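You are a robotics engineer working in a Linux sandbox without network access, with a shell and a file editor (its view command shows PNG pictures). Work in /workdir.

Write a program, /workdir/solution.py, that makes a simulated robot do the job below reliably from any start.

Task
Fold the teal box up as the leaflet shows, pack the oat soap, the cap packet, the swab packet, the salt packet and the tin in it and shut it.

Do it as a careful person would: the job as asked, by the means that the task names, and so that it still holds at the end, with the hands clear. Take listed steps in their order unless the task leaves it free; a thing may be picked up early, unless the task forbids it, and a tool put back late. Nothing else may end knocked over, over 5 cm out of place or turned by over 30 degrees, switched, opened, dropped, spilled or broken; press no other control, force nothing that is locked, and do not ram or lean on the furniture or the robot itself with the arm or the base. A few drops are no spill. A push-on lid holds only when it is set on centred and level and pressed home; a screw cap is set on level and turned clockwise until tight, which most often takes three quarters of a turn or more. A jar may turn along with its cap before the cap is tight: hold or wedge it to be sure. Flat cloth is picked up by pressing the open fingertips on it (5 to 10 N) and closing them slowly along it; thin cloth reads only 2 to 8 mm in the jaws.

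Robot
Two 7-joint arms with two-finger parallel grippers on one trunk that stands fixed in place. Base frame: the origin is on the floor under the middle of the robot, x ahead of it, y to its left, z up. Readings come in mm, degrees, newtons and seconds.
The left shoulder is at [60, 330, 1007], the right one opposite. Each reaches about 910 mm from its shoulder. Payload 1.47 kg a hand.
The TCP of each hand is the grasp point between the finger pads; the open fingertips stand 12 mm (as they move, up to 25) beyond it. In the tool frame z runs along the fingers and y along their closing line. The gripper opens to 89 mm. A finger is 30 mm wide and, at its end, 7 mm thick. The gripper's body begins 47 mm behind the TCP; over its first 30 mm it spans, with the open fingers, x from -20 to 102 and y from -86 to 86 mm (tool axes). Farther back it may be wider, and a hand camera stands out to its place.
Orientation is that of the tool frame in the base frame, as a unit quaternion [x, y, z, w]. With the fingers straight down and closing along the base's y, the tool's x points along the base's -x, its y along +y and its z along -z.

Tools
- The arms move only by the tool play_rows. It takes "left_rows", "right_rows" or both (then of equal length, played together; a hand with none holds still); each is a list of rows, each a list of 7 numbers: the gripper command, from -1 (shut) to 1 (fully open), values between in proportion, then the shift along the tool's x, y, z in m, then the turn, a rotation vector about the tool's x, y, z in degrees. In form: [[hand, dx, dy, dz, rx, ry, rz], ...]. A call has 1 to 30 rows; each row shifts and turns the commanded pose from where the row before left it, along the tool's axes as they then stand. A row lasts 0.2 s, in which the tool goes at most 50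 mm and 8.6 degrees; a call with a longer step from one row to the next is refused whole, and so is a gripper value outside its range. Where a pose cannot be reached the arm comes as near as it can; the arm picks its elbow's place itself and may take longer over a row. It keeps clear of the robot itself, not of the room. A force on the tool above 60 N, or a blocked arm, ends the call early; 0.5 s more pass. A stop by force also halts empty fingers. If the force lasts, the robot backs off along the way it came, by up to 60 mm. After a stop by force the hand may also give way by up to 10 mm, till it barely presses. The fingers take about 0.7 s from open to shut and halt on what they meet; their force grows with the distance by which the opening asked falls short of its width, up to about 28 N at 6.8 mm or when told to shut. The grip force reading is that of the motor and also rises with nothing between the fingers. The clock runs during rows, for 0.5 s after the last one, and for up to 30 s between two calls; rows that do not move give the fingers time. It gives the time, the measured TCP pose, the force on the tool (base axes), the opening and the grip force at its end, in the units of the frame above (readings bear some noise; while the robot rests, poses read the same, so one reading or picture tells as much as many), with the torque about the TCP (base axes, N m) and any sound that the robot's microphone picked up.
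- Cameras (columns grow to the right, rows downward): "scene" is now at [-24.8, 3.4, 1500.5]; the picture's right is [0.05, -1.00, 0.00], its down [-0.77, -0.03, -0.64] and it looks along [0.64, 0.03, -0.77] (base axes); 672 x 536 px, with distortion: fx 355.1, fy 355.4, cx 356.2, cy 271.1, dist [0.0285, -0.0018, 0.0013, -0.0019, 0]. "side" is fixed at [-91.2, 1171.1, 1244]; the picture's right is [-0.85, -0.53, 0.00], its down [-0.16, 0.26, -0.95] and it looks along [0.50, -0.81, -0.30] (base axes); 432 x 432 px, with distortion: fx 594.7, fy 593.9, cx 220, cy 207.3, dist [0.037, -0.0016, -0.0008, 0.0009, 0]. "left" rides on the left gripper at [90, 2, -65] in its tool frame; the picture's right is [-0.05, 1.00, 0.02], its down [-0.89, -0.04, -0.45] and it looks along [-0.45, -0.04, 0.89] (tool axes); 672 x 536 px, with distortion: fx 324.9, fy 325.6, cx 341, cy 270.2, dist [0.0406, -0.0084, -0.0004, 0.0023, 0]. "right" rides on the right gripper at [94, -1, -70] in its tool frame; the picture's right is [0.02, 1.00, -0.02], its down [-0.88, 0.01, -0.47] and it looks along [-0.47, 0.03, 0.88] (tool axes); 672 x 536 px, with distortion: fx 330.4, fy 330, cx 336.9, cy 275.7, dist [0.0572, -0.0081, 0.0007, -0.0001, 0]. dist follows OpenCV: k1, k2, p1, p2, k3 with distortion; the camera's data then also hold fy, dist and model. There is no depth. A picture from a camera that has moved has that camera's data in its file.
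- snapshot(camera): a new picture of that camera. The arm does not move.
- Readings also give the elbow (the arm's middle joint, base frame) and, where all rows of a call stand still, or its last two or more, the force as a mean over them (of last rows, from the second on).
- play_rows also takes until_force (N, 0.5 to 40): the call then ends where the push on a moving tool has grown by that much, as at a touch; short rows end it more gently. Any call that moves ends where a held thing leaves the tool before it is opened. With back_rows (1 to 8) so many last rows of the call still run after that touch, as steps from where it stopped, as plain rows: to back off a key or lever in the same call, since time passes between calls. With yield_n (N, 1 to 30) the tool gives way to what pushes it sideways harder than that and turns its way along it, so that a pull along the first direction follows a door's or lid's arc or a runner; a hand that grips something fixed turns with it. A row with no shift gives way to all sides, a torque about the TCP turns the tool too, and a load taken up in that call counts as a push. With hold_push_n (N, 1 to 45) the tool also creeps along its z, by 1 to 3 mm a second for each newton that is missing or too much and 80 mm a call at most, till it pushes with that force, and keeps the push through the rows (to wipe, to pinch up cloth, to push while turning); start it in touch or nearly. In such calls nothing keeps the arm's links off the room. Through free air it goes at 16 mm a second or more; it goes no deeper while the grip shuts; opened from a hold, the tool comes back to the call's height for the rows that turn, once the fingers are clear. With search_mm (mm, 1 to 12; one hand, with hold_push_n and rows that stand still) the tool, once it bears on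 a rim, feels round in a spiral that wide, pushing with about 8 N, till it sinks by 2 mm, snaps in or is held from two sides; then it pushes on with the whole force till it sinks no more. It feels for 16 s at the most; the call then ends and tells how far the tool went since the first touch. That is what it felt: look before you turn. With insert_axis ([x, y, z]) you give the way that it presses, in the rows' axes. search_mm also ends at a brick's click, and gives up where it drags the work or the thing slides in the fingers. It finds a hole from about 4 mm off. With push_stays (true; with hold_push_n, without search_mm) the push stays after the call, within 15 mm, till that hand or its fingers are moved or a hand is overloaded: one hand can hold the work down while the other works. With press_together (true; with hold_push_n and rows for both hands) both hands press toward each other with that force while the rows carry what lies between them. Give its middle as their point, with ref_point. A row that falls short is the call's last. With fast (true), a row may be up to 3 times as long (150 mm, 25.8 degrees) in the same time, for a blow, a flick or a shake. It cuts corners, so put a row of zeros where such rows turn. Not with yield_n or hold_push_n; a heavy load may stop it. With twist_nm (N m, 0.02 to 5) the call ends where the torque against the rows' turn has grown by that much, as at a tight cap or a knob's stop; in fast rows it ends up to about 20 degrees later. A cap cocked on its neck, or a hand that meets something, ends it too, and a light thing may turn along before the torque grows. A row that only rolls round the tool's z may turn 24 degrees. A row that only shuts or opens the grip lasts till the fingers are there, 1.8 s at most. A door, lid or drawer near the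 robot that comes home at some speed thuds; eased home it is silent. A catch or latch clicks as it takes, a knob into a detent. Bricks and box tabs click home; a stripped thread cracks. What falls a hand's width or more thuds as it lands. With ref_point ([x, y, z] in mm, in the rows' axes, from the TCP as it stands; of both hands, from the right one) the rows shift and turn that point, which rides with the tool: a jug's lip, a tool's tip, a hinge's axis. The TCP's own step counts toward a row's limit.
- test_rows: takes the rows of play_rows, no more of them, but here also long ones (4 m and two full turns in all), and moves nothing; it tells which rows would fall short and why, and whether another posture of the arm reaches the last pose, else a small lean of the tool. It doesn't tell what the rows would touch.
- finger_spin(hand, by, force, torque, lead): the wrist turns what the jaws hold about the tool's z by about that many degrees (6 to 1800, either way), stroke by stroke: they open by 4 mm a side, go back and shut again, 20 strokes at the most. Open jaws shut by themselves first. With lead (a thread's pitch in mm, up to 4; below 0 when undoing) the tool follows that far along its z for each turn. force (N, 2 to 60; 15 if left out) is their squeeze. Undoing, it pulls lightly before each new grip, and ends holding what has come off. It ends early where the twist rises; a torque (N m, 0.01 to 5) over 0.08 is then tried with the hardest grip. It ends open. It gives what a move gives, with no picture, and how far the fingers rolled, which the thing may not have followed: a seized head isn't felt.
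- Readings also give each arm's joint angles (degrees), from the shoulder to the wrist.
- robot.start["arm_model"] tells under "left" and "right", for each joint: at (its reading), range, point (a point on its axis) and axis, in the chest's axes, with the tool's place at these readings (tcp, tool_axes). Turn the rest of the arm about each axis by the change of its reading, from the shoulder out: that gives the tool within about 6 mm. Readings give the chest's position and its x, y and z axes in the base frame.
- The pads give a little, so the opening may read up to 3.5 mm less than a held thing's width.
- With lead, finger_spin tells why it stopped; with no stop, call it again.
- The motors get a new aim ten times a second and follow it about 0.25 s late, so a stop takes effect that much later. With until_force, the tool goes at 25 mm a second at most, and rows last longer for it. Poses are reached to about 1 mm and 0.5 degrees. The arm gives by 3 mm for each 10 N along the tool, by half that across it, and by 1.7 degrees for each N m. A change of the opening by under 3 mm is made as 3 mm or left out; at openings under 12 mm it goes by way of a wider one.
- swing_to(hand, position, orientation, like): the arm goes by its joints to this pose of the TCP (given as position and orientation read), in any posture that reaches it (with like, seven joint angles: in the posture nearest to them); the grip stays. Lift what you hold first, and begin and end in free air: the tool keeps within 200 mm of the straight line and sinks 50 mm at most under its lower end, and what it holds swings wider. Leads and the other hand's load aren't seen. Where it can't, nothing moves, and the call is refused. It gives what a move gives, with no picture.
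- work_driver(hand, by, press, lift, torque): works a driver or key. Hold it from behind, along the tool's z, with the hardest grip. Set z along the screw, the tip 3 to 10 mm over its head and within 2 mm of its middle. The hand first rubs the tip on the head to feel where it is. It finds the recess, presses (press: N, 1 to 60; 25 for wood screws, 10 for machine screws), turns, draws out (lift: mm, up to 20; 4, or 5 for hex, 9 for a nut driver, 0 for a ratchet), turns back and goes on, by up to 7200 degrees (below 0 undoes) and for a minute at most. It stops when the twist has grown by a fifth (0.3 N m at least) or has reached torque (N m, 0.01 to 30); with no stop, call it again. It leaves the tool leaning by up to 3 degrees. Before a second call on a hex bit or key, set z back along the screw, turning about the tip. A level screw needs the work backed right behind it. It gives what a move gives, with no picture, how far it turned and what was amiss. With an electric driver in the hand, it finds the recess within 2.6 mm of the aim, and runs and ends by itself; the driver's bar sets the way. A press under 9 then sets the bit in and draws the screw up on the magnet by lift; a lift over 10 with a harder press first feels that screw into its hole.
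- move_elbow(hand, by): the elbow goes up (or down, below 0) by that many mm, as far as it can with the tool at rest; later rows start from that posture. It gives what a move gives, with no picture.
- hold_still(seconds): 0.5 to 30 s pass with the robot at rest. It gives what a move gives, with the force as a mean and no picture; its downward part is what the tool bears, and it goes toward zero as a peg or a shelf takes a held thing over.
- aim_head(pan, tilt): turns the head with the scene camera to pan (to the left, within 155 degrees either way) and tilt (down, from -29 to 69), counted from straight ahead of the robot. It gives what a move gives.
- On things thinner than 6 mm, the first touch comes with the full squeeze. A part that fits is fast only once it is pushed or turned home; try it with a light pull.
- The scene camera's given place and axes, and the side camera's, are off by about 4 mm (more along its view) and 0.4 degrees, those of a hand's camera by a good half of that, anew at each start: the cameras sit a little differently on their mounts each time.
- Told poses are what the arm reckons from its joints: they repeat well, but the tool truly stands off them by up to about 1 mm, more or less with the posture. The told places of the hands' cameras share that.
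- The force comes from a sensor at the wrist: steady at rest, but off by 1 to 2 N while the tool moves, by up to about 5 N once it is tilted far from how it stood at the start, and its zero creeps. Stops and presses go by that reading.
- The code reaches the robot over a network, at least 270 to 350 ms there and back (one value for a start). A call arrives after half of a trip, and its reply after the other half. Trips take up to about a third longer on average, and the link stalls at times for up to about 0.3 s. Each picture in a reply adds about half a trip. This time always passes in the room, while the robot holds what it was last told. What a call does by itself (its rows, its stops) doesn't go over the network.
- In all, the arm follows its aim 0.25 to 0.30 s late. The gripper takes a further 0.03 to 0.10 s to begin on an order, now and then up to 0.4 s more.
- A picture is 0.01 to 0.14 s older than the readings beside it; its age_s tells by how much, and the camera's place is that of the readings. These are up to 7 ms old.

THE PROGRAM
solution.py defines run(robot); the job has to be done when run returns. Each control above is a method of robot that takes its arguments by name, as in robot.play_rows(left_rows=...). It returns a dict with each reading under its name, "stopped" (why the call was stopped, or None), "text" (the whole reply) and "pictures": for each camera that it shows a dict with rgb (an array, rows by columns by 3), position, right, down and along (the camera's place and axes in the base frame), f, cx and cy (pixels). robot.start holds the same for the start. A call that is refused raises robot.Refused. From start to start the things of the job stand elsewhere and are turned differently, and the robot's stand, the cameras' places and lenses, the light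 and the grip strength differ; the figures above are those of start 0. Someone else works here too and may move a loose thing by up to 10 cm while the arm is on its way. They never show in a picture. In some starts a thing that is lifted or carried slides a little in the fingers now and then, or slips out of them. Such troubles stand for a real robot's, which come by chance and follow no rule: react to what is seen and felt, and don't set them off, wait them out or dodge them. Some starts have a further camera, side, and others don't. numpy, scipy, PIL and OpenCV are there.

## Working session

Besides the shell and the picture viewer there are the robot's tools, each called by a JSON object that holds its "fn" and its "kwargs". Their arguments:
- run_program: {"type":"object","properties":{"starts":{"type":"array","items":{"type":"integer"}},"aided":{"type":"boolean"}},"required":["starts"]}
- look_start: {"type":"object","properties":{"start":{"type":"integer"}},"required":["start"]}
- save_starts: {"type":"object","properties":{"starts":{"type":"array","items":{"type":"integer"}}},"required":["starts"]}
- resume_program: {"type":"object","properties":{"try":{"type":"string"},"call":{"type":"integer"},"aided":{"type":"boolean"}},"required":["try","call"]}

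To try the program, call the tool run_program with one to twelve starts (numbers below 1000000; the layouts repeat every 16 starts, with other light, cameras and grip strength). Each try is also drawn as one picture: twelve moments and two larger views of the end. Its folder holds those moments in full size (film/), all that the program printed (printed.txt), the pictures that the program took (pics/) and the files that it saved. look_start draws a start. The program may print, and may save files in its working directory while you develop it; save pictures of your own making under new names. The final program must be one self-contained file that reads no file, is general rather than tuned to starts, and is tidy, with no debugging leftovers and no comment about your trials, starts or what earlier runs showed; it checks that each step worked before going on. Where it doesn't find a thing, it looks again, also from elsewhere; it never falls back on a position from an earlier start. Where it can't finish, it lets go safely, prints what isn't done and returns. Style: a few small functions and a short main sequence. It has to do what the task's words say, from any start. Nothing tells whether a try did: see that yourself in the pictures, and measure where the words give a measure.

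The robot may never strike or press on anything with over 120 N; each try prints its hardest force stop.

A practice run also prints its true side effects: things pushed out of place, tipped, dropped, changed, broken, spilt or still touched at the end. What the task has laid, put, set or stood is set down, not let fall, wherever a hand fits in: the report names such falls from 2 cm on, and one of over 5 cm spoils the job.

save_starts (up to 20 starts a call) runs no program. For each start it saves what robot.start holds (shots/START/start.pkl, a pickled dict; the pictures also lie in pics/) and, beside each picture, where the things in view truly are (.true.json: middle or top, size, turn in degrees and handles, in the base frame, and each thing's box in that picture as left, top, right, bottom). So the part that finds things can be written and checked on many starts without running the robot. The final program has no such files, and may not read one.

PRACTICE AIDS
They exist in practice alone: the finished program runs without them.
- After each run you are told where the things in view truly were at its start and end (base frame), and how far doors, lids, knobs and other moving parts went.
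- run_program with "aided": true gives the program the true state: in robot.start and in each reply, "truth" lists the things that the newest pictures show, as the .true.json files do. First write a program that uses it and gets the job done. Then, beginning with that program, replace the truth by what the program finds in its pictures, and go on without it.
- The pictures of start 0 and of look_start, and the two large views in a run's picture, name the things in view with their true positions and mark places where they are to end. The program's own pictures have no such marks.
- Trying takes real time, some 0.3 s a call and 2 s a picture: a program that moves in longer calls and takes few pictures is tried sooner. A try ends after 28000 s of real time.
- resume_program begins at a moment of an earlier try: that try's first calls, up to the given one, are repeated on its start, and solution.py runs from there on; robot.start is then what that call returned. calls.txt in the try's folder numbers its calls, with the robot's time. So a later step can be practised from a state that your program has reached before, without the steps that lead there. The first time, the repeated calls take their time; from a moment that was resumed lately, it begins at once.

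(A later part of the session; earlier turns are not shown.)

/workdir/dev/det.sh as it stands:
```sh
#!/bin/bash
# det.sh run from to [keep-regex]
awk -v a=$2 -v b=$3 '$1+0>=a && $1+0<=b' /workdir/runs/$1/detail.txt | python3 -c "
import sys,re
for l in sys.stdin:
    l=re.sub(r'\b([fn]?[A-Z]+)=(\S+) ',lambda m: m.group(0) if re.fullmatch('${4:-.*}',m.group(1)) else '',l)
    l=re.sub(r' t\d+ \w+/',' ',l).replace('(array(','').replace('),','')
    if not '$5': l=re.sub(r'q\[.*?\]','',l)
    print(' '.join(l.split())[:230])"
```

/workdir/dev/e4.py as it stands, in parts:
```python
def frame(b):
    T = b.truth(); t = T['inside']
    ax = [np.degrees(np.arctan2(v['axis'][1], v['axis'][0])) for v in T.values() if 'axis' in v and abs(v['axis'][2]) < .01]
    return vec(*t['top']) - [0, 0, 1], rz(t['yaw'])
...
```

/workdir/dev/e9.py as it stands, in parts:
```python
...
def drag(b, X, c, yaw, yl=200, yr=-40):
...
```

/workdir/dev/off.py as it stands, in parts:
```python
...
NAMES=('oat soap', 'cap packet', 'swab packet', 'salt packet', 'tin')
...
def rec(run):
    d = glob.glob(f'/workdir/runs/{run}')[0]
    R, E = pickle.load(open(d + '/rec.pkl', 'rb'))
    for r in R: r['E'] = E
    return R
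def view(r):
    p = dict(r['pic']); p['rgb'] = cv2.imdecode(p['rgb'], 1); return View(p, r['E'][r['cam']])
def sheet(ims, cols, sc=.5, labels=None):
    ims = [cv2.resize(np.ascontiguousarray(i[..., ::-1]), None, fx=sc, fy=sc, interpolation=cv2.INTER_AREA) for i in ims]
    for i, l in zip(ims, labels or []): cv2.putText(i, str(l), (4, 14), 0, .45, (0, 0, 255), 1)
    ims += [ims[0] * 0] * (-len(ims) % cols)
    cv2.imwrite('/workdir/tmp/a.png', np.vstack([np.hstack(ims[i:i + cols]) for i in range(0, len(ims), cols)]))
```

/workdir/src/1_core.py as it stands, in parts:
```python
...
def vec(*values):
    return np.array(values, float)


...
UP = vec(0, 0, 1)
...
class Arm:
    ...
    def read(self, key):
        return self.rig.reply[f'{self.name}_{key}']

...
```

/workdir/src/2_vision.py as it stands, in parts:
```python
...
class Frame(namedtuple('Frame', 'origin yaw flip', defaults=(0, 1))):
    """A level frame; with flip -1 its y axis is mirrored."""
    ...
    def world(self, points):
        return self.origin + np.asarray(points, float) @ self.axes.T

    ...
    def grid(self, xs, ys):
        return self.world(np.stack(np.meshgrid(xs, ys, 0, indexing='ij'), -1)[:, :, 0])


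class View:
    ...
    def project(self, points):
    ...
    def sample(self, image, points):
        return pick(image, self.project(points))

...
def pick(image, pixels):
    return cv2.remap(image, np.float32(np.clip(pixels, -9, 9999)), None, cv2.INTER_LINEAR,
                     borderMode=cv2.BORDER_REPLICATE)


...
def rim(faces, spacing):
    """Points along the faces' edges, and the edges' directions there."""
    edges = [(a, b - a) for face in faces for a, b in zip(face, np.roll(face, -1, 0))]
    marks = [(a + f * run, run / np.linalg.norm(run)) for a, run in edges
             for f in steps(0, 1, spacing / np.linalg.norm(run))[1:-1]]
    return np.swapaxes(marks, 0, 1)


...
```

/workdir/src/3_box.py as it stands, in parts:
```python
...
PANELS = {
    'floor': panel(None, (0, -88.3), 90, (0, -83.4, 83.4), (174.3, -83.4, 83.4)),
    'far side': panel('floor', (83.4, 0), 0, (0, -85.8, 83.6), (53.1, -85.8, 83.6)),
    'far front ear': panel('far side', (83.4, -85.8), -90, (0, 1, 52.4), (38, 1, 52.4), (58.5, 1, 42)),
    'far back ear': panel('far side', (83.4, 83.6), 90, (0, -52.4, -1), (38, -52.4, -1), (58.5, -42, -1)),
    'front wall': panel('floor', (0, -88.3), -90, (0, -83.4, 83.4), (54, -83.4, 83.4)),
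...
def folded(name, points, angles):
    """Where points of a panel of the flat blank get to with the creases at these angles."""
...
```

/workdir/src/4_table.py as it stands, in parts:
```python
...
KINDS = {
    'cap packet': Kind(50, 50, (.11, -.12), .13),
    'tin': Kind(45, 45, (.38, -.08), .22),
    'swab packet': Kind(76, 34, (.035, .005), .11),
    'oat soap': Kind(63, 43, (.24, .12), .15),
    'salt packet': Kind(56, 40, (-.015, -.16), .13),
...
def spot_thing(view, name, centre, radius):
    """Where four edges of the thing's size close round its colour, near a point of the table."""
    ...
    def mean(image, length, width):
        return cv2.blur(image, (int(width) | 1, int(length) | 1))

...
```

```bash
cd /workdir && grep -n -E "=====|measure" runs/062_start1/log.txt | cut -c1-170 | sed -n '2,6p;14,30p'; n=$(grep "== fold_back" runs/062_start1/log.txt | sed 's/\[\([0-9]*\).*/\1/'); dev/det.sh 062_start1 $n $((n+30)) 'BW|LID|nW|FL'
```

```text
17:[106 t223] measure far side fS=33 err [-1.9  0.5 -0.9] -0.2 0
19:[117 t243] measure far side fS=89 fFE=-17 fBE=-17 err [ 0.6  0.9 -0.9] -0.6 0
21:[138 t282] measure near side fS=88 fFE=-17 fBE=-17 nS=33 err [ 5.   0.7 -0.9] 1.4 0
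23:[149 t301] measure near side fS=88 fFE=-17 fBE=-17 nS=90 nFE=-22 nBE=-22 err [ 0.1 -0.2 -0.9] 0.5 0
24:[149 t301] ===== fold_ears
35:[235 t474] measure front wall fS=90 fFE=88 fBE=89 FW=79? WT=54 IW=30 nS=90 nFE=88 nBE=87 err [ 0.5  2.  -0.9] 0.1 0
37:[248 t506] measure front wall fS=89 fFE=90? fBE=89 FW=90 WT=89 IW=90 nS=89 nFE=90 nBE=87 err [ 0.6  1.  -0.9] 0.1 0
38:[248 t506] ===== fold_lid_rim
40:[267 t545] measure far wing fS=89 fFE=90? fBE=89 FW=90? WT=89? IW=90? fW=33 nS=89 nFE=90? nBE=87 err [0.8 0.2 0.1] 0.4 0
42:[278 t565] measure far wing fS=89 fFE=90? fBE=89 FW=90? WT=89? IW=90? fW=96 nS=89 nFE=90? nBE=87 err [0.1 0.6 0.1] 0.1 0
44:[301 t604] measure near wing fS=89 fFE=90? fBE=89 FW=90? WT=89? IW=90? fW=93 nS=89 nFE=90? nBE=87 nW=35 err [0.2 0.6 0.1] -0.1 0
46:[312 t624] measure near wing fS=89 fFE=90? fBE=89 FW=90? WT=89? IW=90? fW=93 nS=89 nFE=90? nBE=87 nW=96 err [0.4 1.6 0.1] 0.3 0
48:[331 t657] measure flap fS=89 fFE=90? fBE=89 FW=90? WT=89? IW=90? fW=93 FL=34 nS=89 nFE=90? nBE=87 nW=96 err [ 0.7 -1.4  0.1] 0.2 0
50:[341 t670] measure flap fS=89 fFE=90? fBE=89 FW=90? WT=89? IW=90? fW=93 FL=50 nS=89 nFE=90? nBE=87 nW=96 err [ 0.6 -0.1  0.1] 0.1 0
51:[341 t670] ===== fold_back
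53:[363 t728] measure back wall fS=89 fFE=90 fBE=89? FW=90 WT=89 IW=90 fW=93? FL=49 nS=89 nFE=90 nBE=87? nW=96? err [ 0.6  3.  -0.9] -0.1 0
54:[363 t728] ===== pack_all
95:[501 t1018] ===== shut_lid
98:    note('=====', f.__name__); f(box)
342 stand_by L [ -1.2 406.5 206.8] F[ 0. -0.1 0.1] g0 FL=50 nW=96 [ 0.6, -0.1, 0.1] 0.1, 0)
343 settle L [ 0. 405.3 229.2] F[-0.3 -0.1 -0.6] g0 FL=50 nW=96 [ 0.6, -0.1, 0.1] 0.1, 0)
345 lift R [ -0.2 238.7 138. ] F[-0.2 -0.4 0.2] g0 FL=50 nW=96 [0.5, 0.9, 0.1] 0.1, 0)
346 visit R [ -0.5 -92.7 55.3] F[ 0. -0.2 0. ] g0 [0.5, 0.9, 0.1] 0.1, 0)
347 press R [ -1.9 -94. 50.7] F[ 1.1 -0.4 4.2] g0 [0.5, 0.9, 0.1] 0.1, 0)
348 press R [ -1.9 -93.9 50.5] F[-1. -0.5 13.9] g0 [0.5, 0.9, 0.1] 0.1, 0)
352 visit L [-78.3 215. 18.3] F[ 0.6 -1. -0.1] g36 FL=50 nW=96 [0.6, 3. , 0.1] -0.1, 0)
353 fold_back L [-78.7 215. 18.3] F[ 0.4 -1.2 -0.5] g2 FL=50 nW=96 [-0.4, 2.9, 0.1] -0.1, 0)
354 fold_back L [-78.8 114.6 127.4] F[-0.5 0.6 -0.1] g2 FL=50 nW=96 [0.6, 3. , 0.1] 0.9, 1)
355 fold_back L [-78.6 193.6 74.8] F[-0.2 -0.5 -0.5] g2 FL=50 nW=96 [0.6, 3. , 0.1] -0.1, 0)
356 fold_back L [-78.8 193.7 74.5] F[ 0. -0.3 0. ] g36 FL=50 nW=96 [ 0.6, 3. , -0.9] -0.1, 0)
357 fold_back L [ 0.3 361.9 83.9] F[ 0.8 -0.8 -0.3] g0 FL=50 [ 0.6, 3. , -0.9] -0.1, 0)
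358 fold_back L [ 0.2 94.1 152.1] F[ 0.8 -0.4 -0.1] g0 LID=8 FL=49 nW=96 [0.6, 3. , 0.1] -0.1, 0)
359 fold_back L [ -0.8 81.8 154.1] F[ 1.1 -0.3 -0.1] g0 LID=11 FL=49 nW=96 [0.6, 3. , 0.1] -0.1, 0)
360 fold_back L [ -0.4 369.1 102. ] F[ 1. -1.3 -0.4] g0 FL=49 [ 0.6, 3. , -0.9] -0.1, 0)
364 stand_by L [ -0.7 393.5 209.3] F[ 1. -0.8 -0.5] g0 FL=49 [ 0.6, 3. , -0.9] -0.1, 0)
365 settle L [ -0.4 404.5 230.1] F[ 0.1 -0.1 0.1] g0 FL=49 [ 0.6, 3. , -0.9] -0.1, 0)
367 settle L [-246.5 665.8 303.2] F[ 0.3 0.1 -0.4] g0 [ 0.6, 3. , -0.9] -0.1, 0)
369 lift R [ -2.8 -92.4 119.2] F[-0.4 -0.3 -0.6] g0 [-0.5, 3.9, -0.9] -0.1, 0)
370 stand_by R [ -0.9 -244.4 211. ] F[ 0.1 -0.1 -0.1] g0 [-0.5, 3.9, -0.9] -0.1, 0)
371 settle R [ 0.5 -255.3 229.6] F[ 0. -0.4 -0.1] g0 [-0.5, 3.9, -0.9] -0.1, 0)
```

```bash
cd /workdir && sed -n '54,94p' runs/062_start1/log.txt | grep -v gripped | cut -c1-120 | sed -n '12,36p'; dev/det.sh 062_start1 440 470 'BW|LID' | cut -c1-140; dev/det.sh 062_start7 139 143 x q;  head -8 runs/062_start14/log.txt | cut -c1-200
```

```text
[414 t833] found tin 0.96 [ -0.4   1.  -10.9] [37.2 51.6 -0.8] -62
[417 t833] locate 436 moved [0.4 0.2] -0.2 err [ 1.1  0.6 -0.9] 0.6 0
[417 t833] tin [37.1 50.5 10.1] (36, 50, False) -112 0
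[421 t842] found swab packet 0.91 [ 0.3  0.4 -7.9] [ -34.8 -333.1   -0.8] -76
[421 t842] grasp 32 0 30
[428 t862] down [ 0.3  0.1 -0.7] [ 0.  -0.3  0.6] 31.1
[434 t872] found swab packet 0.99 [-0.2 -1.2 -9.9] [  0.3 -29.9  -0.8] 92
[437 t872] locate 432 moved [0.6 0.2] 0.3 err [ 1.5  0.5 -0.9] 0.3 0
[437 t872] swab packet [ -0.4 -28.9   9.1] (0, -28, False) 89 0
[443 t886] found oat soap 0.92 [-0.  -1.7 -8.9] [283.1 346.8  -0.8] 76
[443 t886] grasp 63 20 30
[450 t906] down [ 2.6 -0.8  1.4] [-0.2  0.5 -0.3] 62.7
[456 t917] found oat soap 0.89 [ 2.1 -1.7 -8.9] [149.  570.3  -0.8] 76
[456 t917] grasp 61 0 30
[463 t940] down [-1.9  1.8 -0.9] [-0.4 -0.3  0.4] 62.4
[471 t955] found oat soap 0.79 [ 1.9 -0.7 -8.9] [-50.  -24.3  -0.8] 91
[474 t955] locate 0 moved [0. 0.] 0.0 err [   3.4 -388.5   -0.9] 17.3 0
[474 t955] oat soap [-51.9 -23.7   8.1] (-48, -26, True) 90 0
[480 t969] found salt packet 0.83 [ 0.1 -0.5 -8.9] [ 55.2 471.3  -0.8] 49
[480 t969] grasp 56 0 30
[487 t991] down [-0.8 -0.3 -1.7] [ 0.2 -0.1 -0.4] 58.0
[495 t1006] found salt packet 0.96 [ 0.8  1.  -8.9] [ 46.2 -25.4  -0.8] 91
[498 t1006] locate 0 moved [0. 0.] 0.0 err [   3.4 -388.5   -0.9] 17.3 0
[498 t1006] salt packet [ 45.5 -26.4   8.1] (47, -26, True) -90 0
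440 settle L [242.2 349.2 275.4] F[-0.1 0.6 0.2] g0 BW=32 [ 1.5, 0.5, -0.9] 0.3, 0)
442 look_down_at L [241.9 350.4 275.7] F[-0.5 0.4 0.2] g89 BW=32 [ 1.5, 0.5, -0.9] 0.3, 0)
444 pick_up L [267.7 350.5 60.4] F[-0.1 0.2 -0.1] g86 BW=32 [ 1.5, 0.5, -0.9] 0.3, 0)
446 pick_up L [287.5 344.6 5.2] F[-0.4 0.5 -0.3] g86 BW=32 [ 1.5, 0.5, -0.9] 0.3, 0)
447 pick_up L [287.8 344.9 5.7] F[-0.3 -0. 0.7] g63 BW=32 [ 1.5, 0.5, -0.9] 0.3, 0)
448 carry L [151.9 569.9 63.7] F[-0.3 -0.2 -0.2] g63 [-1.4, -2.7, -0.9] 3.3, 0)
450 carry L [152.8 570.5 5.6] F[-0.2 0.5 -0.3] g63 [-1.4, -2.7, -0.9] 3.3, 0)
451 let_go L [152.8 570.4 5.6] F[-0. 0.2 -0.4] g72 [-1.4, -2.7, -0.9] 3.3, 0)
452 let_go L [152.6 571.7 235.6] F[-0.2 0.5 -0.1] g72 [-1.4, -2.7, -0.9] 3.3, 0)
453 settle L [109.5 561.8 275.2] F[-0.3 0.4 0. ] g72 [-1.4, -2.7, -0.9] 3.3, 0)
455 look_down_at L [109.8 561.7 276.3] F[-0.3 0.3 0.2] g89 [-1.4, -2.7, -0.9] 3.3, 0)
457 pick_up L [148.6 570.9 55.9] F[-0.1 -0.3 0.2] g83 [-1.4, -2.7, -0.9] 3.3, 0)
459 pick_up L [148.2 571.2 -0.4] F[-0.1 -0. 0. ] g83 [-1.4, -2.7, -0.9] 3.3, 0)
460 pick_up L [147.9 571.5 0.1] F[-0.1 -0.3 0. ] g62 [-1.4, -2.7, -0.9] 3.3, 0)
461 carry L [-50.1 -24.5 72.4] F[-0. 0.2 -1.5] g62 BW=42 [ -1.4, -351.7, -0.9] 19.3, 0)
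463 carry L [-50. -24.3 0.1] F[-0.4 -0.3 0.4] g62 BW=26 LID=-2 [ 3.4, -388.5, -0.9] 17.3, 0)
464 let_go L [-50. -24.3 0.1] F[ 0. -0.3 -0.2] g72 BW=26 LID=-2 [ 3.4, -388.5, -0.9] 17.3, 0)
465 let_go L [-50.1 -25.5 233.8] F[ 0.1 -0.5 -1.4] g72 LID=-2 [ 3.4, -388.5, -0.9] 17.3, 0)
466 settle L [-237.4 664.3 302.8] F[-0.2 -0.5 -0.4] g72 BW=32 LID=-2 [ 3.4, -388.5, -0.9] 17.3, 0)
468 settle R [-89.7 -15.4 276.3] F[ 0.4 -0.5 -0.2] g88 BW=32 LID=-2 [ 3.4, -388.5, -0.9] 17.3, 0)
470 look_down_at R [-90. -15.9 275.9] F[ 0.5 -0.5 0.1] g88 BW=32 LID=-2 [ 3.4, -388.5, -0.9] 17.3, 0)
140 visit R [157.9 21.9 1.4] F[-0.1 -0.3 0.6] g0 q[-112, -76, 106, 83, 75, 73, 163] [ 0.9, 2. , -0. ] -0.4, 0)
141 prise R [158.2 20.8 0.7] F[-0.1 -0.2 0.6] g0 q[-112, -76, 106, 83, 75, 73, 163] [ 0.9, 2. , -0. ] -0.4, 0)
142 prise R [158. 19.3 -0.5] F[ 0.1 -0.3 0. ] g0 q[-112, -76, 106, 84, 75, 73, 164] [ 0.9, 2. , -0. ] -0.4, 0)
143 prise R [158.4 18.9 -0.6] F[ 2.8 -2.2 10.6] g0 q[-112, -75, 107, 84, 74, 72, 164] [ 0.9, 2. , -0. ] -0.4, 0)
[19 t51] touch [ 547.9 -126.1  740. ] [-0.1  0.2  0.9]
[24 t57] survey Frame(origin=array([ 544.2, -125.5,  739.2]), yaw=2.689103185663428, flip=1) (array([-0.2,  0.8, -0.2]), 0.3, 0) Frame(origin=array([304.3, -32. , 738.4]), yaw=-6.0, flip=1)
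[28 t68] found cap packet 0.64 [-0.9 -0.2 -8.6] [ -16.8 -292.2   -0.8] -93
[28 t68] grasp 50 0 30
[32 t80] gripped 49.5 10.9
[35 t87] down [-0.1  0.8 -0.8] [-0.1  0.   0.2] 49.5
[106 t212] Traceback (most recent call last):
  File "solution.py", line 1117, in run
```

```bash
cd /workdir && cat > tmp/t.py <<'EOF'
exec(open('/workdir/dev/off.py').read())
R=rec('062_start14')
S=[r for r in R if r['who'][0]=='look_down_at'][:3]
for r in S:
    v=view(r); 
    for k in NAMES:
        c=vec(*r['truth'][k]['centre']); p=v.project(c+9*UP)
        if 0<p[0]<672 and 0<p[1]<536:
            t=spot_thing(v,k,c-9*UP,80); print(r['n'],k,round(t.score,2),(t.frame.origin-c)[:2], np.round(v.sample(v.tint,Frame(c+9*UP).grid(np.arange(-12,12),np.arange(-12,12))).mean((0,1)),3).tolist(), KINDS[k].tint)
sheet([view(r).picture['rgb'] for r in S],3,.6,[r['n'] for r in S])
EOF
python3 tmp/t.py
```

```text
28 oat soap 0.66 [ 2.1 -0.7] [0.17299999296665192, 0.1379999965429306] (0.24, 0.12)
28 cap packet 0.64 [-1.  0.] [0.07400000095367432, -0.0560000017285347] (0.11, -0.12)
28 tin 0.96 [-0.9  1.1] [0.36000001430511475, -0.03999999910593033] (0.38, -0.08)
41 oat soap 0.74 [ 1.4 -1.4] [0.19099999964237213, 0.1459999978542328] (0.24, 0.12)
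41 cap packet 0.56 [-2.  0.] [0.06599999964237213, -0.04500000178813934] (0.11, -0.12)
41 tin 0.97 [-2.  0.] [0.3619999885559082, -0.04600000008940697] (0.38, -0.08)
48 oat soap 0.74 [ 1.4 -1.4] [0.19200000166893005, 0.1459999978542328] (0.24, 0.12)
48 cap packet 0.56 [-1.  0.] [0.06599999964237213, -0.04399999976158142] (0.11, -0.12)
48 tin 0.97 [-1.2 -0.8] [0.3630000054836273, -0.04699999839067459] (0.38, -0.08)
```

View /workdir/tmp/a.png

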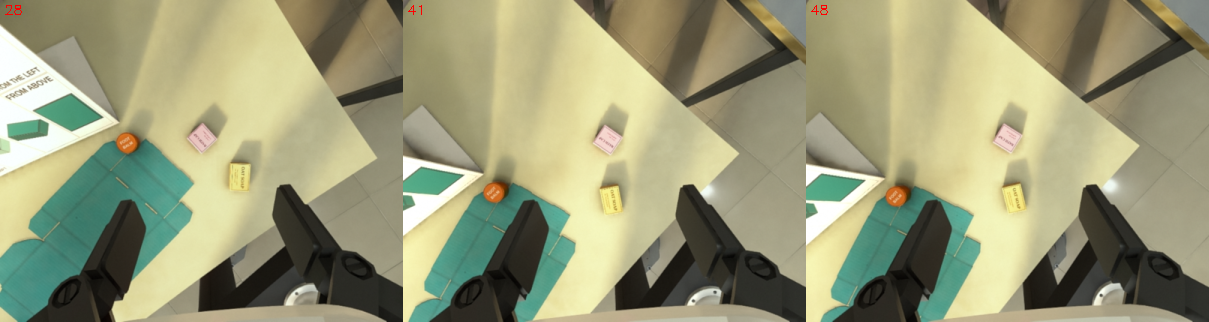

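```bash
cd /workdir
cat > tmp/t.py <<'EOF'
exec(open('/workdir/dev/off.py').read())
R=rec('062_start1')
ims=[];lab=[]
idx=[i for i,r in enumerate(R) if 'name' in r]
for j in (1,3,4,6,8,10,11,13,17,18):
    i=idx[j]
    for r in R[i-2:i+1]:
        im=view(r).picture['rgb']
        if r['cam']=='scene': im=cv2.resize(im[160:374,220:488],(672,536))
        ims.append(im); lab.append(R[i]['name']+' '+r['cam'])
sheet(ims,6,.36,lab)
EOF
python3 tmp/t.py
```

```text
(no output)
```

View /workdir/tmp/a.png

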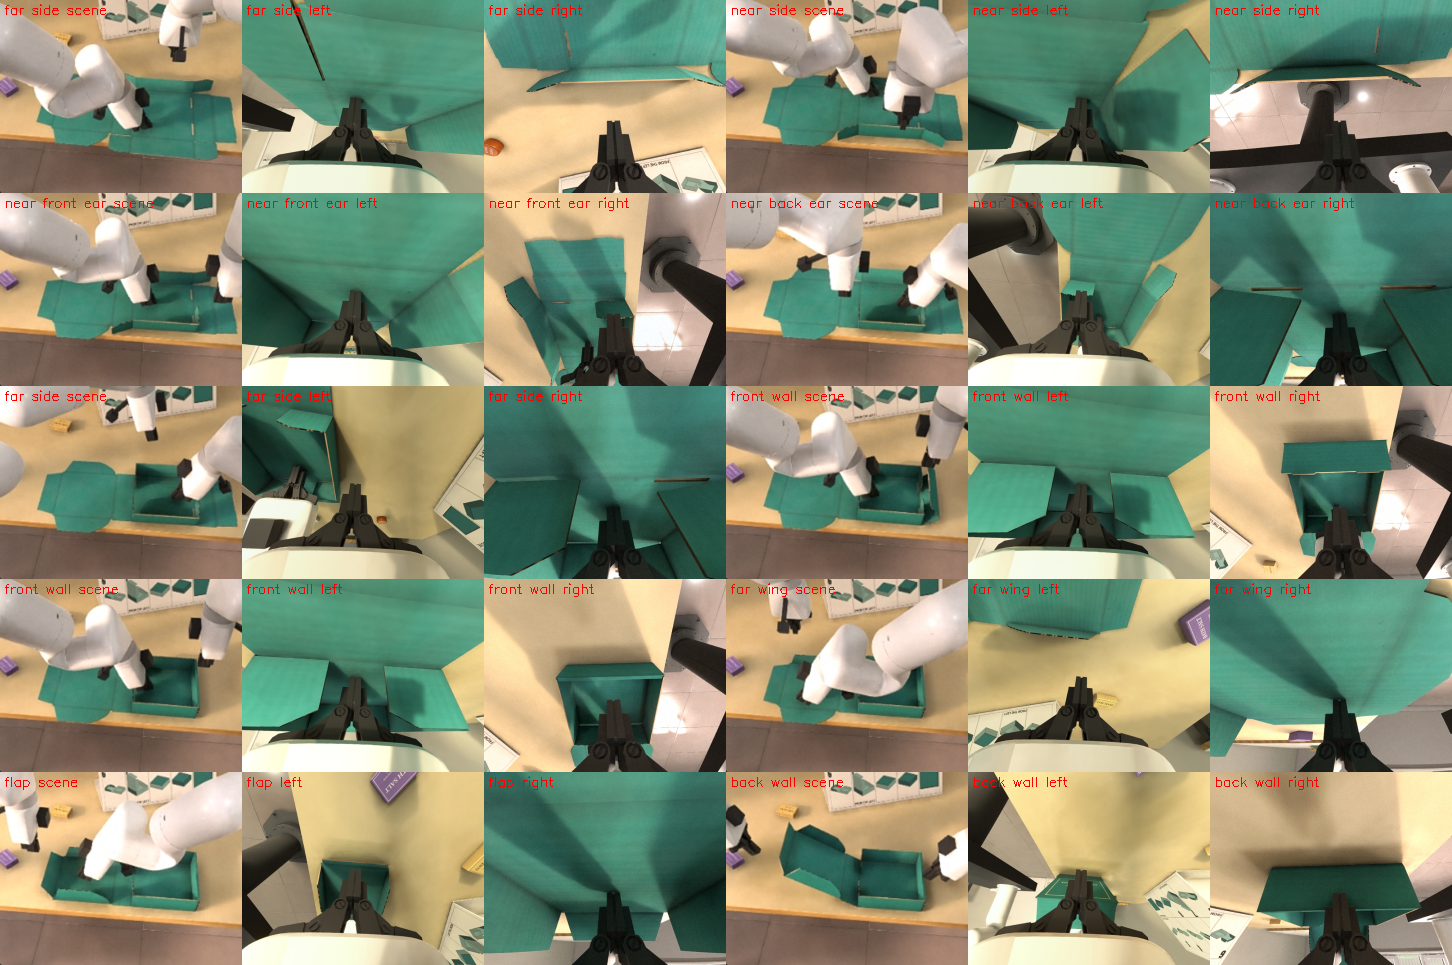

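```bash
cd /workdir && cat > dev/meas.py <<'EOF'
exec(open('/workdir/dev/off.py').read())
def lineage(n): return [n]+lineage(PANELS[n].parent) if n!='floor' else []
def scan(views, frame, angles, name):
    moving=[n for n in PANELS if name in lineage(n)]
    A=np.arange(-30 if 'ear' in name else 0,130,1.5); out=[]
    G=[]
    for v in views:
        light=np.log(v.rgb+20); gx,gy=cv2.Sobel(light,-1,1,0),cv2.Sobel(light,-1,0,1)
        a,b,c=(gx*gx).sum(2),(gy*gy).sum(2),(gx*gy).sum(2); m=np.sqrt(a+b)+1e-6
        w=np.tanh(2*m)/m**2
        G.append(cv2.GaussianBlur(np.dstack([(b-a)*w,-2*c*w]),(0,0),1.2))
    for a in A:
        P,Rn=rim([frame.world(folded(n,PANELS[n].corners,{**angles,name:a})) for n in moving],3)
        s=[]
        for v,g in zip(views,G):
            p=v.project(P); d=(v.project(P+Rn)-p)@(1,1j); d=(d/(abs(d)+1e-9))**2
            ok=np.all((p>0)&(p<(671,535)),1)
            s.append((((pick(g,p[None])[0]@(1,1j))*d.conj()).real*ok).mean())
        out.append(s)
    return A,np.array(out)
if __name__=='__main__':
  for run in sys.argv[1:]:
    R=rec(run); print(run)
    for i,r in enumerate(R):
        if 'name' in r:
            fr,ang=r['box']; n=r['name']; A,S=scan([view(q) for q in R[i-2:i+1]],Frame(*fr),ang,n); t=S.sum(1); k=t.argmax()
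            print(f"  {n:15s} true {ang[n]:5.0f} got {A[k]:5.0f} sc {t[k]:.2f} 2nd {t[abs(A-A[k])>12].max():.2f}", A[S.argmax(0)], np.round(S[k]*100))
EOF
time python3 dev/meas.py 062_start1 062_start7
```

```text
062_start1
  far side        true    33 got    32 sc 0.82 2nd 0.64 [21.  33.  28.5] [40. 32. 10.]
  far side        true    89 got    90 sc 1.49 2nd 1.00 [91.5 88.5 90. ] [46. 42. 61.]
  near side       true    33 got    16 sc 0.37 2nd 0.36 [ 40.5 -22.5  16.5] [10. 11. 16.]
  near side       true    90 got    92 sc 1.59 2nd 1.15 [57.  93.  91.5] [58. 33. 68.]
  near front ear  true    88 got   -21 sc 1.02 2nd 1.01 [ 90.  -21.   22.5] [11. 65. 25.]
  far front ear   true    88 got    88 sc 1.19 2nd 0.83 [ 88.5 -22.5  88.5] [53. 16. 50.]
  near back ear   true    87 got    88 sc 1.17 2nd 0.95 [ 81.   88.5 -22.5] [16. 63. 38.]
  far back ear    true    89 got    90 sc 1.35 2nd 0.90 [ 90.  90. -24.] [57. 58. 20.]
  far side        true    90 got    87 sc 1.20 2nd 0.88 [91.5 87.  90. ] [46. 63. 12.]
  near side       true    90 got    94 sc 0.92 2nd 0.75 [58.5 94.5 94.5] [30. 48. 14.]
  front wall      true    79 got    44 sc 1.25 2nd 0.73 [ 42.  115.5  43.5] [66.  3. 56.]
  front wall      true    90 got    90 sc 1.29 2nd 0.84 [ 87.  112.5  90. ] [57. 16. 56.]
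  far wing        true    33 got    32 sc 0.74 2nd 0.68 [61.5 31.5 33. ] [17. 45. 13.]
  far wing        true    96 got    98 sc 1.06 2nd 0.70 [96.  97.5 97.5] [18. 66. 22.]
  near wing       true    35 got    22 sc 0.90 2nd 0.74 [ -1.5  22.5 -16.5] [41. 43.  6.]
  near wing       true    96 got    57 sc 1.38 2nd 1.37 [ 57.   94.5 -25.5] [93. 40.  5.]
  flap            true    34 got    34 sc 1.59 2nd 0.99 [30.  67.5 34.5] [65. 47. 47.]
  flap            true    50 got    50 sc 1.65 2nd 1.18 [43.5 49.5 51. ] [59. 63. 44.]
  back wall       true    -0 got    32 sc 1.04 2nd 0.36 [30.  31.5 31.5] [52. 45.  7.]
062_start7
  far side        true    32 got    32 sc 0.31 2nd 0.21 [34.5 31.5 28.5] [-5. 21. 16.]
  far side        true    87 got    86 sc 0.86 2nd 0.63 [129.   85.5  85.5] [ 4. 30. 52.]
  near side       true    34 got    62 sc 0.35 2nd 0.25 [ 61.5 -22.5  19.5] [15.  8. 12.]
  near side       true    90 got    93 sc 1.51 2nd 1.18 [61.5 91.5 93. ] [38. 41. 72.]
  near front ear  true    96 got   -20 sc 0.84 2nd 0.75 [ -3.  -19.5   1.5] [ 4. 55. 26.]
  far front ear   true    86 got    87 sc 1.06 2nd 0.77 [ 84.  -25.5  88.5] [32. 17. 57.]
  near back ear   true    92 got    87 sc 0.99 2nd 0.75 [ 93.    3.  -19.5] [30. 47. 22.]
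  far back ear    true    88 got    84 sc 1.10 2nd 1.00 [ 90.   84.  -25.5] [49. 35. 26.]
  far side        true    88 got    88 sc 1.35 2nd 0.91 [91.5 90.  88.5] [43. 53. 39.]
  near side       true    91 got    93 sc 1.01 2nd 0.85 [60. 93. 90.] [24. 60. 18.]
  front wall      true    74 got    45 sc 1.20 2nd 0.71 [19.5  0.  45. ] [55. -0. 65.]
real	0m8.040s
user	0m7.489s
sys	0m0.640s
```

```bash
cd /workdir && python3 - <<'EOF'
p='dev/meas.py'; s=open(p).read()
s=s.replace("""        P,Rn=rim([frame.world(folded(n,PANELS[n].corners,{**angles,name:a})) for n in moving],3)
""","""        F=[frame.world(folded(n,PANELS[n].corners,{**angles,name:a})) for n in moving]
        P,Rn=rim(F,3); I=rim([.85*f+.15*f.mean(0) for f in F],5)[0]
""").replace(".real*ok).mean())",".real*ok).mean()-1.5*((v.sample(v.rgb,I[None])[0]@(1,-.7,0))>15).mean())")
s=s.replace("scan([view(q) for q in R[i-2:i+1]]","scan([view(R[i-2]),view(max(R[i-1:i+1],key=lambda q:q['reply'][q['cam']+'_position'][2]))]").replace("if 'name' in r:","if 'name' in r and not 25<r['box'][1].get(r['name'],0)<40:")
open(p,'w').write(s)
EOF
python3 dev/meas.py 062_start1 062_start7 062_start3 061_start12
```

```text
062_start1
  far side        true    89 got    90 sc 0.87 2nd 0.01 [90. 90.] [26. 61.]
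  near side       true    90 got    92 sc 1.10 2nd 0.34 [84.  91.5] [51. 59.]
  near front ear  true    88 got    26 sc 0.67 2nd 0.41 [ 4.5 25.5] [ 8. 60.]
  far front ear   true    88 got    90 sc 0.86 2nd 0.23 [90.  88.5] [53. 33.]
  near back ear   true    87 got    88 sc 0.65 2nd 0.39 [81.  88.5] [16. 49.]
  far back ear    true    89 got    93 sc 0.30 2nd 0.17 [129.  90.] [ 4. 26.]
  far side        true    90 got    87 sc 0.08 2nd -0.09 [127.5  87. ] [-50.  58.]
  near side       true    90 got    92 sc 0.03 2nd -0.27 [84. 93.] [-3.  6.]
  front wall      true    79 got    44 sc 1.03 2nd 0.60 [43.5 43.5] [49. 54.]
  front wall      true    90 got    90 sc 1.12 2nd 0.32 [88.5 90. ] [56. 56.]
  far wing        true    96 got    98 sc -0.10 2nd -0.38 [97.5 97.5] [-76.  66.]
  near wing       true    96 got    98 sc 1.29 2nd 1.19 [58.5 97.5] [57. 72.]
  flap            true    50 got    51 sc 1.19 2nd 0.64 [43.5 51. ] [57. 62.]
  back wall       true    -0 got    32 sc 0.48 2nd -0.66 [30. 33.] [52. -4.]
062_start7
  far side        true    87 got    86 sc -1.03 2nd -1.15 [129.   85.5] [-134.   31.]
  near side       true    90 got    93 sc 0.89 2nd 0.31 [94.5 93. ] [36. 53.]
  near front ear  true    96 got    96 sc 0.22 2nd 0.07 [-1.5 96. ] [-10.  32.]
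  far front ear   true    86 got    87 sc 0.89 2nd 0.48 [85.5 88.5] [32. 57.]
  near back ear   true    92 got    81 sc 0.64 2nd 0.34 [93.  79.5] [24. 40.]
  far back ear    true    88 got    84 sc 0.09 2nd -0.10 [94.5 79.5] [-22.  30.]
  far side        true    88 got    92 sc 0.19 2nd 0.05 [114.  78.] [-12.  31.]
  near side       true    91 got    92 sc 0.60 2nd 0.58 [61.5 91.5] [ 7. 53.]
  front wall      true    74 got    46 sc 1.04 2nd 0.40 [40.5 46.5] [47. 57.]
062_start3
  far side        true    88 got    88 sc 0.68 2nd -0.03 [90.  88.5] [17. 50.]
  near side       true    90 got    93 sc 0.71 2nd 0.19 [90. 93.] [30. 41.]
  near front ear  true    90 got    90 sc 0.62 2nd 0.45 [ 1.5 90. ] [ 9. 53.]
  far front ear   true    88 got    92 sc 0.91 2nd 0.50 [91.5 87. ] [46. 45.]
061_start12
  far side        true    88 got    92 sc 0.66 2nd 0.07 [91.5 91.5] [11. 54.]
  near side       true    88 got    96 sc 0.23 2nd 0.03 [117.   94.5] [-8. 31.]
  near front ear  true    89 got    90 sc 0.91 2nd 0.39 [90. 90.] [35. 57.]
  far front ear   true    89 got    93 sc 0.84 2nd 0.45 [96.  88.5] [38. 47.]
  near back ear   true    87 got    86 sc 0.76 2nd 0.46 [84. 87.] [30. 45.]
  far back ear    true    88 got    88 sc 0.45 2nd 0.29 [129.   88.5] [-2. 47.]
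  far side        true    89 got    92 sc 0.45 2nd 0.24 [90. 87.] [13. 32.]
  near side       true    89 got    90 sc 0.70 2nd 0.43 [66. 90.] [ 2. 68.]
  front wall      true    89 got    52 sc 0.85 2nd 0.58 [54.  49.5] [46. 39.]
  front wall      true    90 got    92 sc 1.05 2nd 0.27 [91.5 90. ] [61. 44.]
  far wing        true    96 got    99 sc 0.50 2nd 0.24 [97.5 99. ] [-6. 56.]
  near wing       true    95 got   111 sc 1.13 2nd 0.93 [129. 111.] [47. 66.]
  flap            true    48 got    48 sc 1.36 2nd 0.92 [49.5 48. ] [68. 67.]
  back wall       true    -0 got     4 sc 0.55 2nd -0.18 [4.5 4.5] [28. 28.]
```

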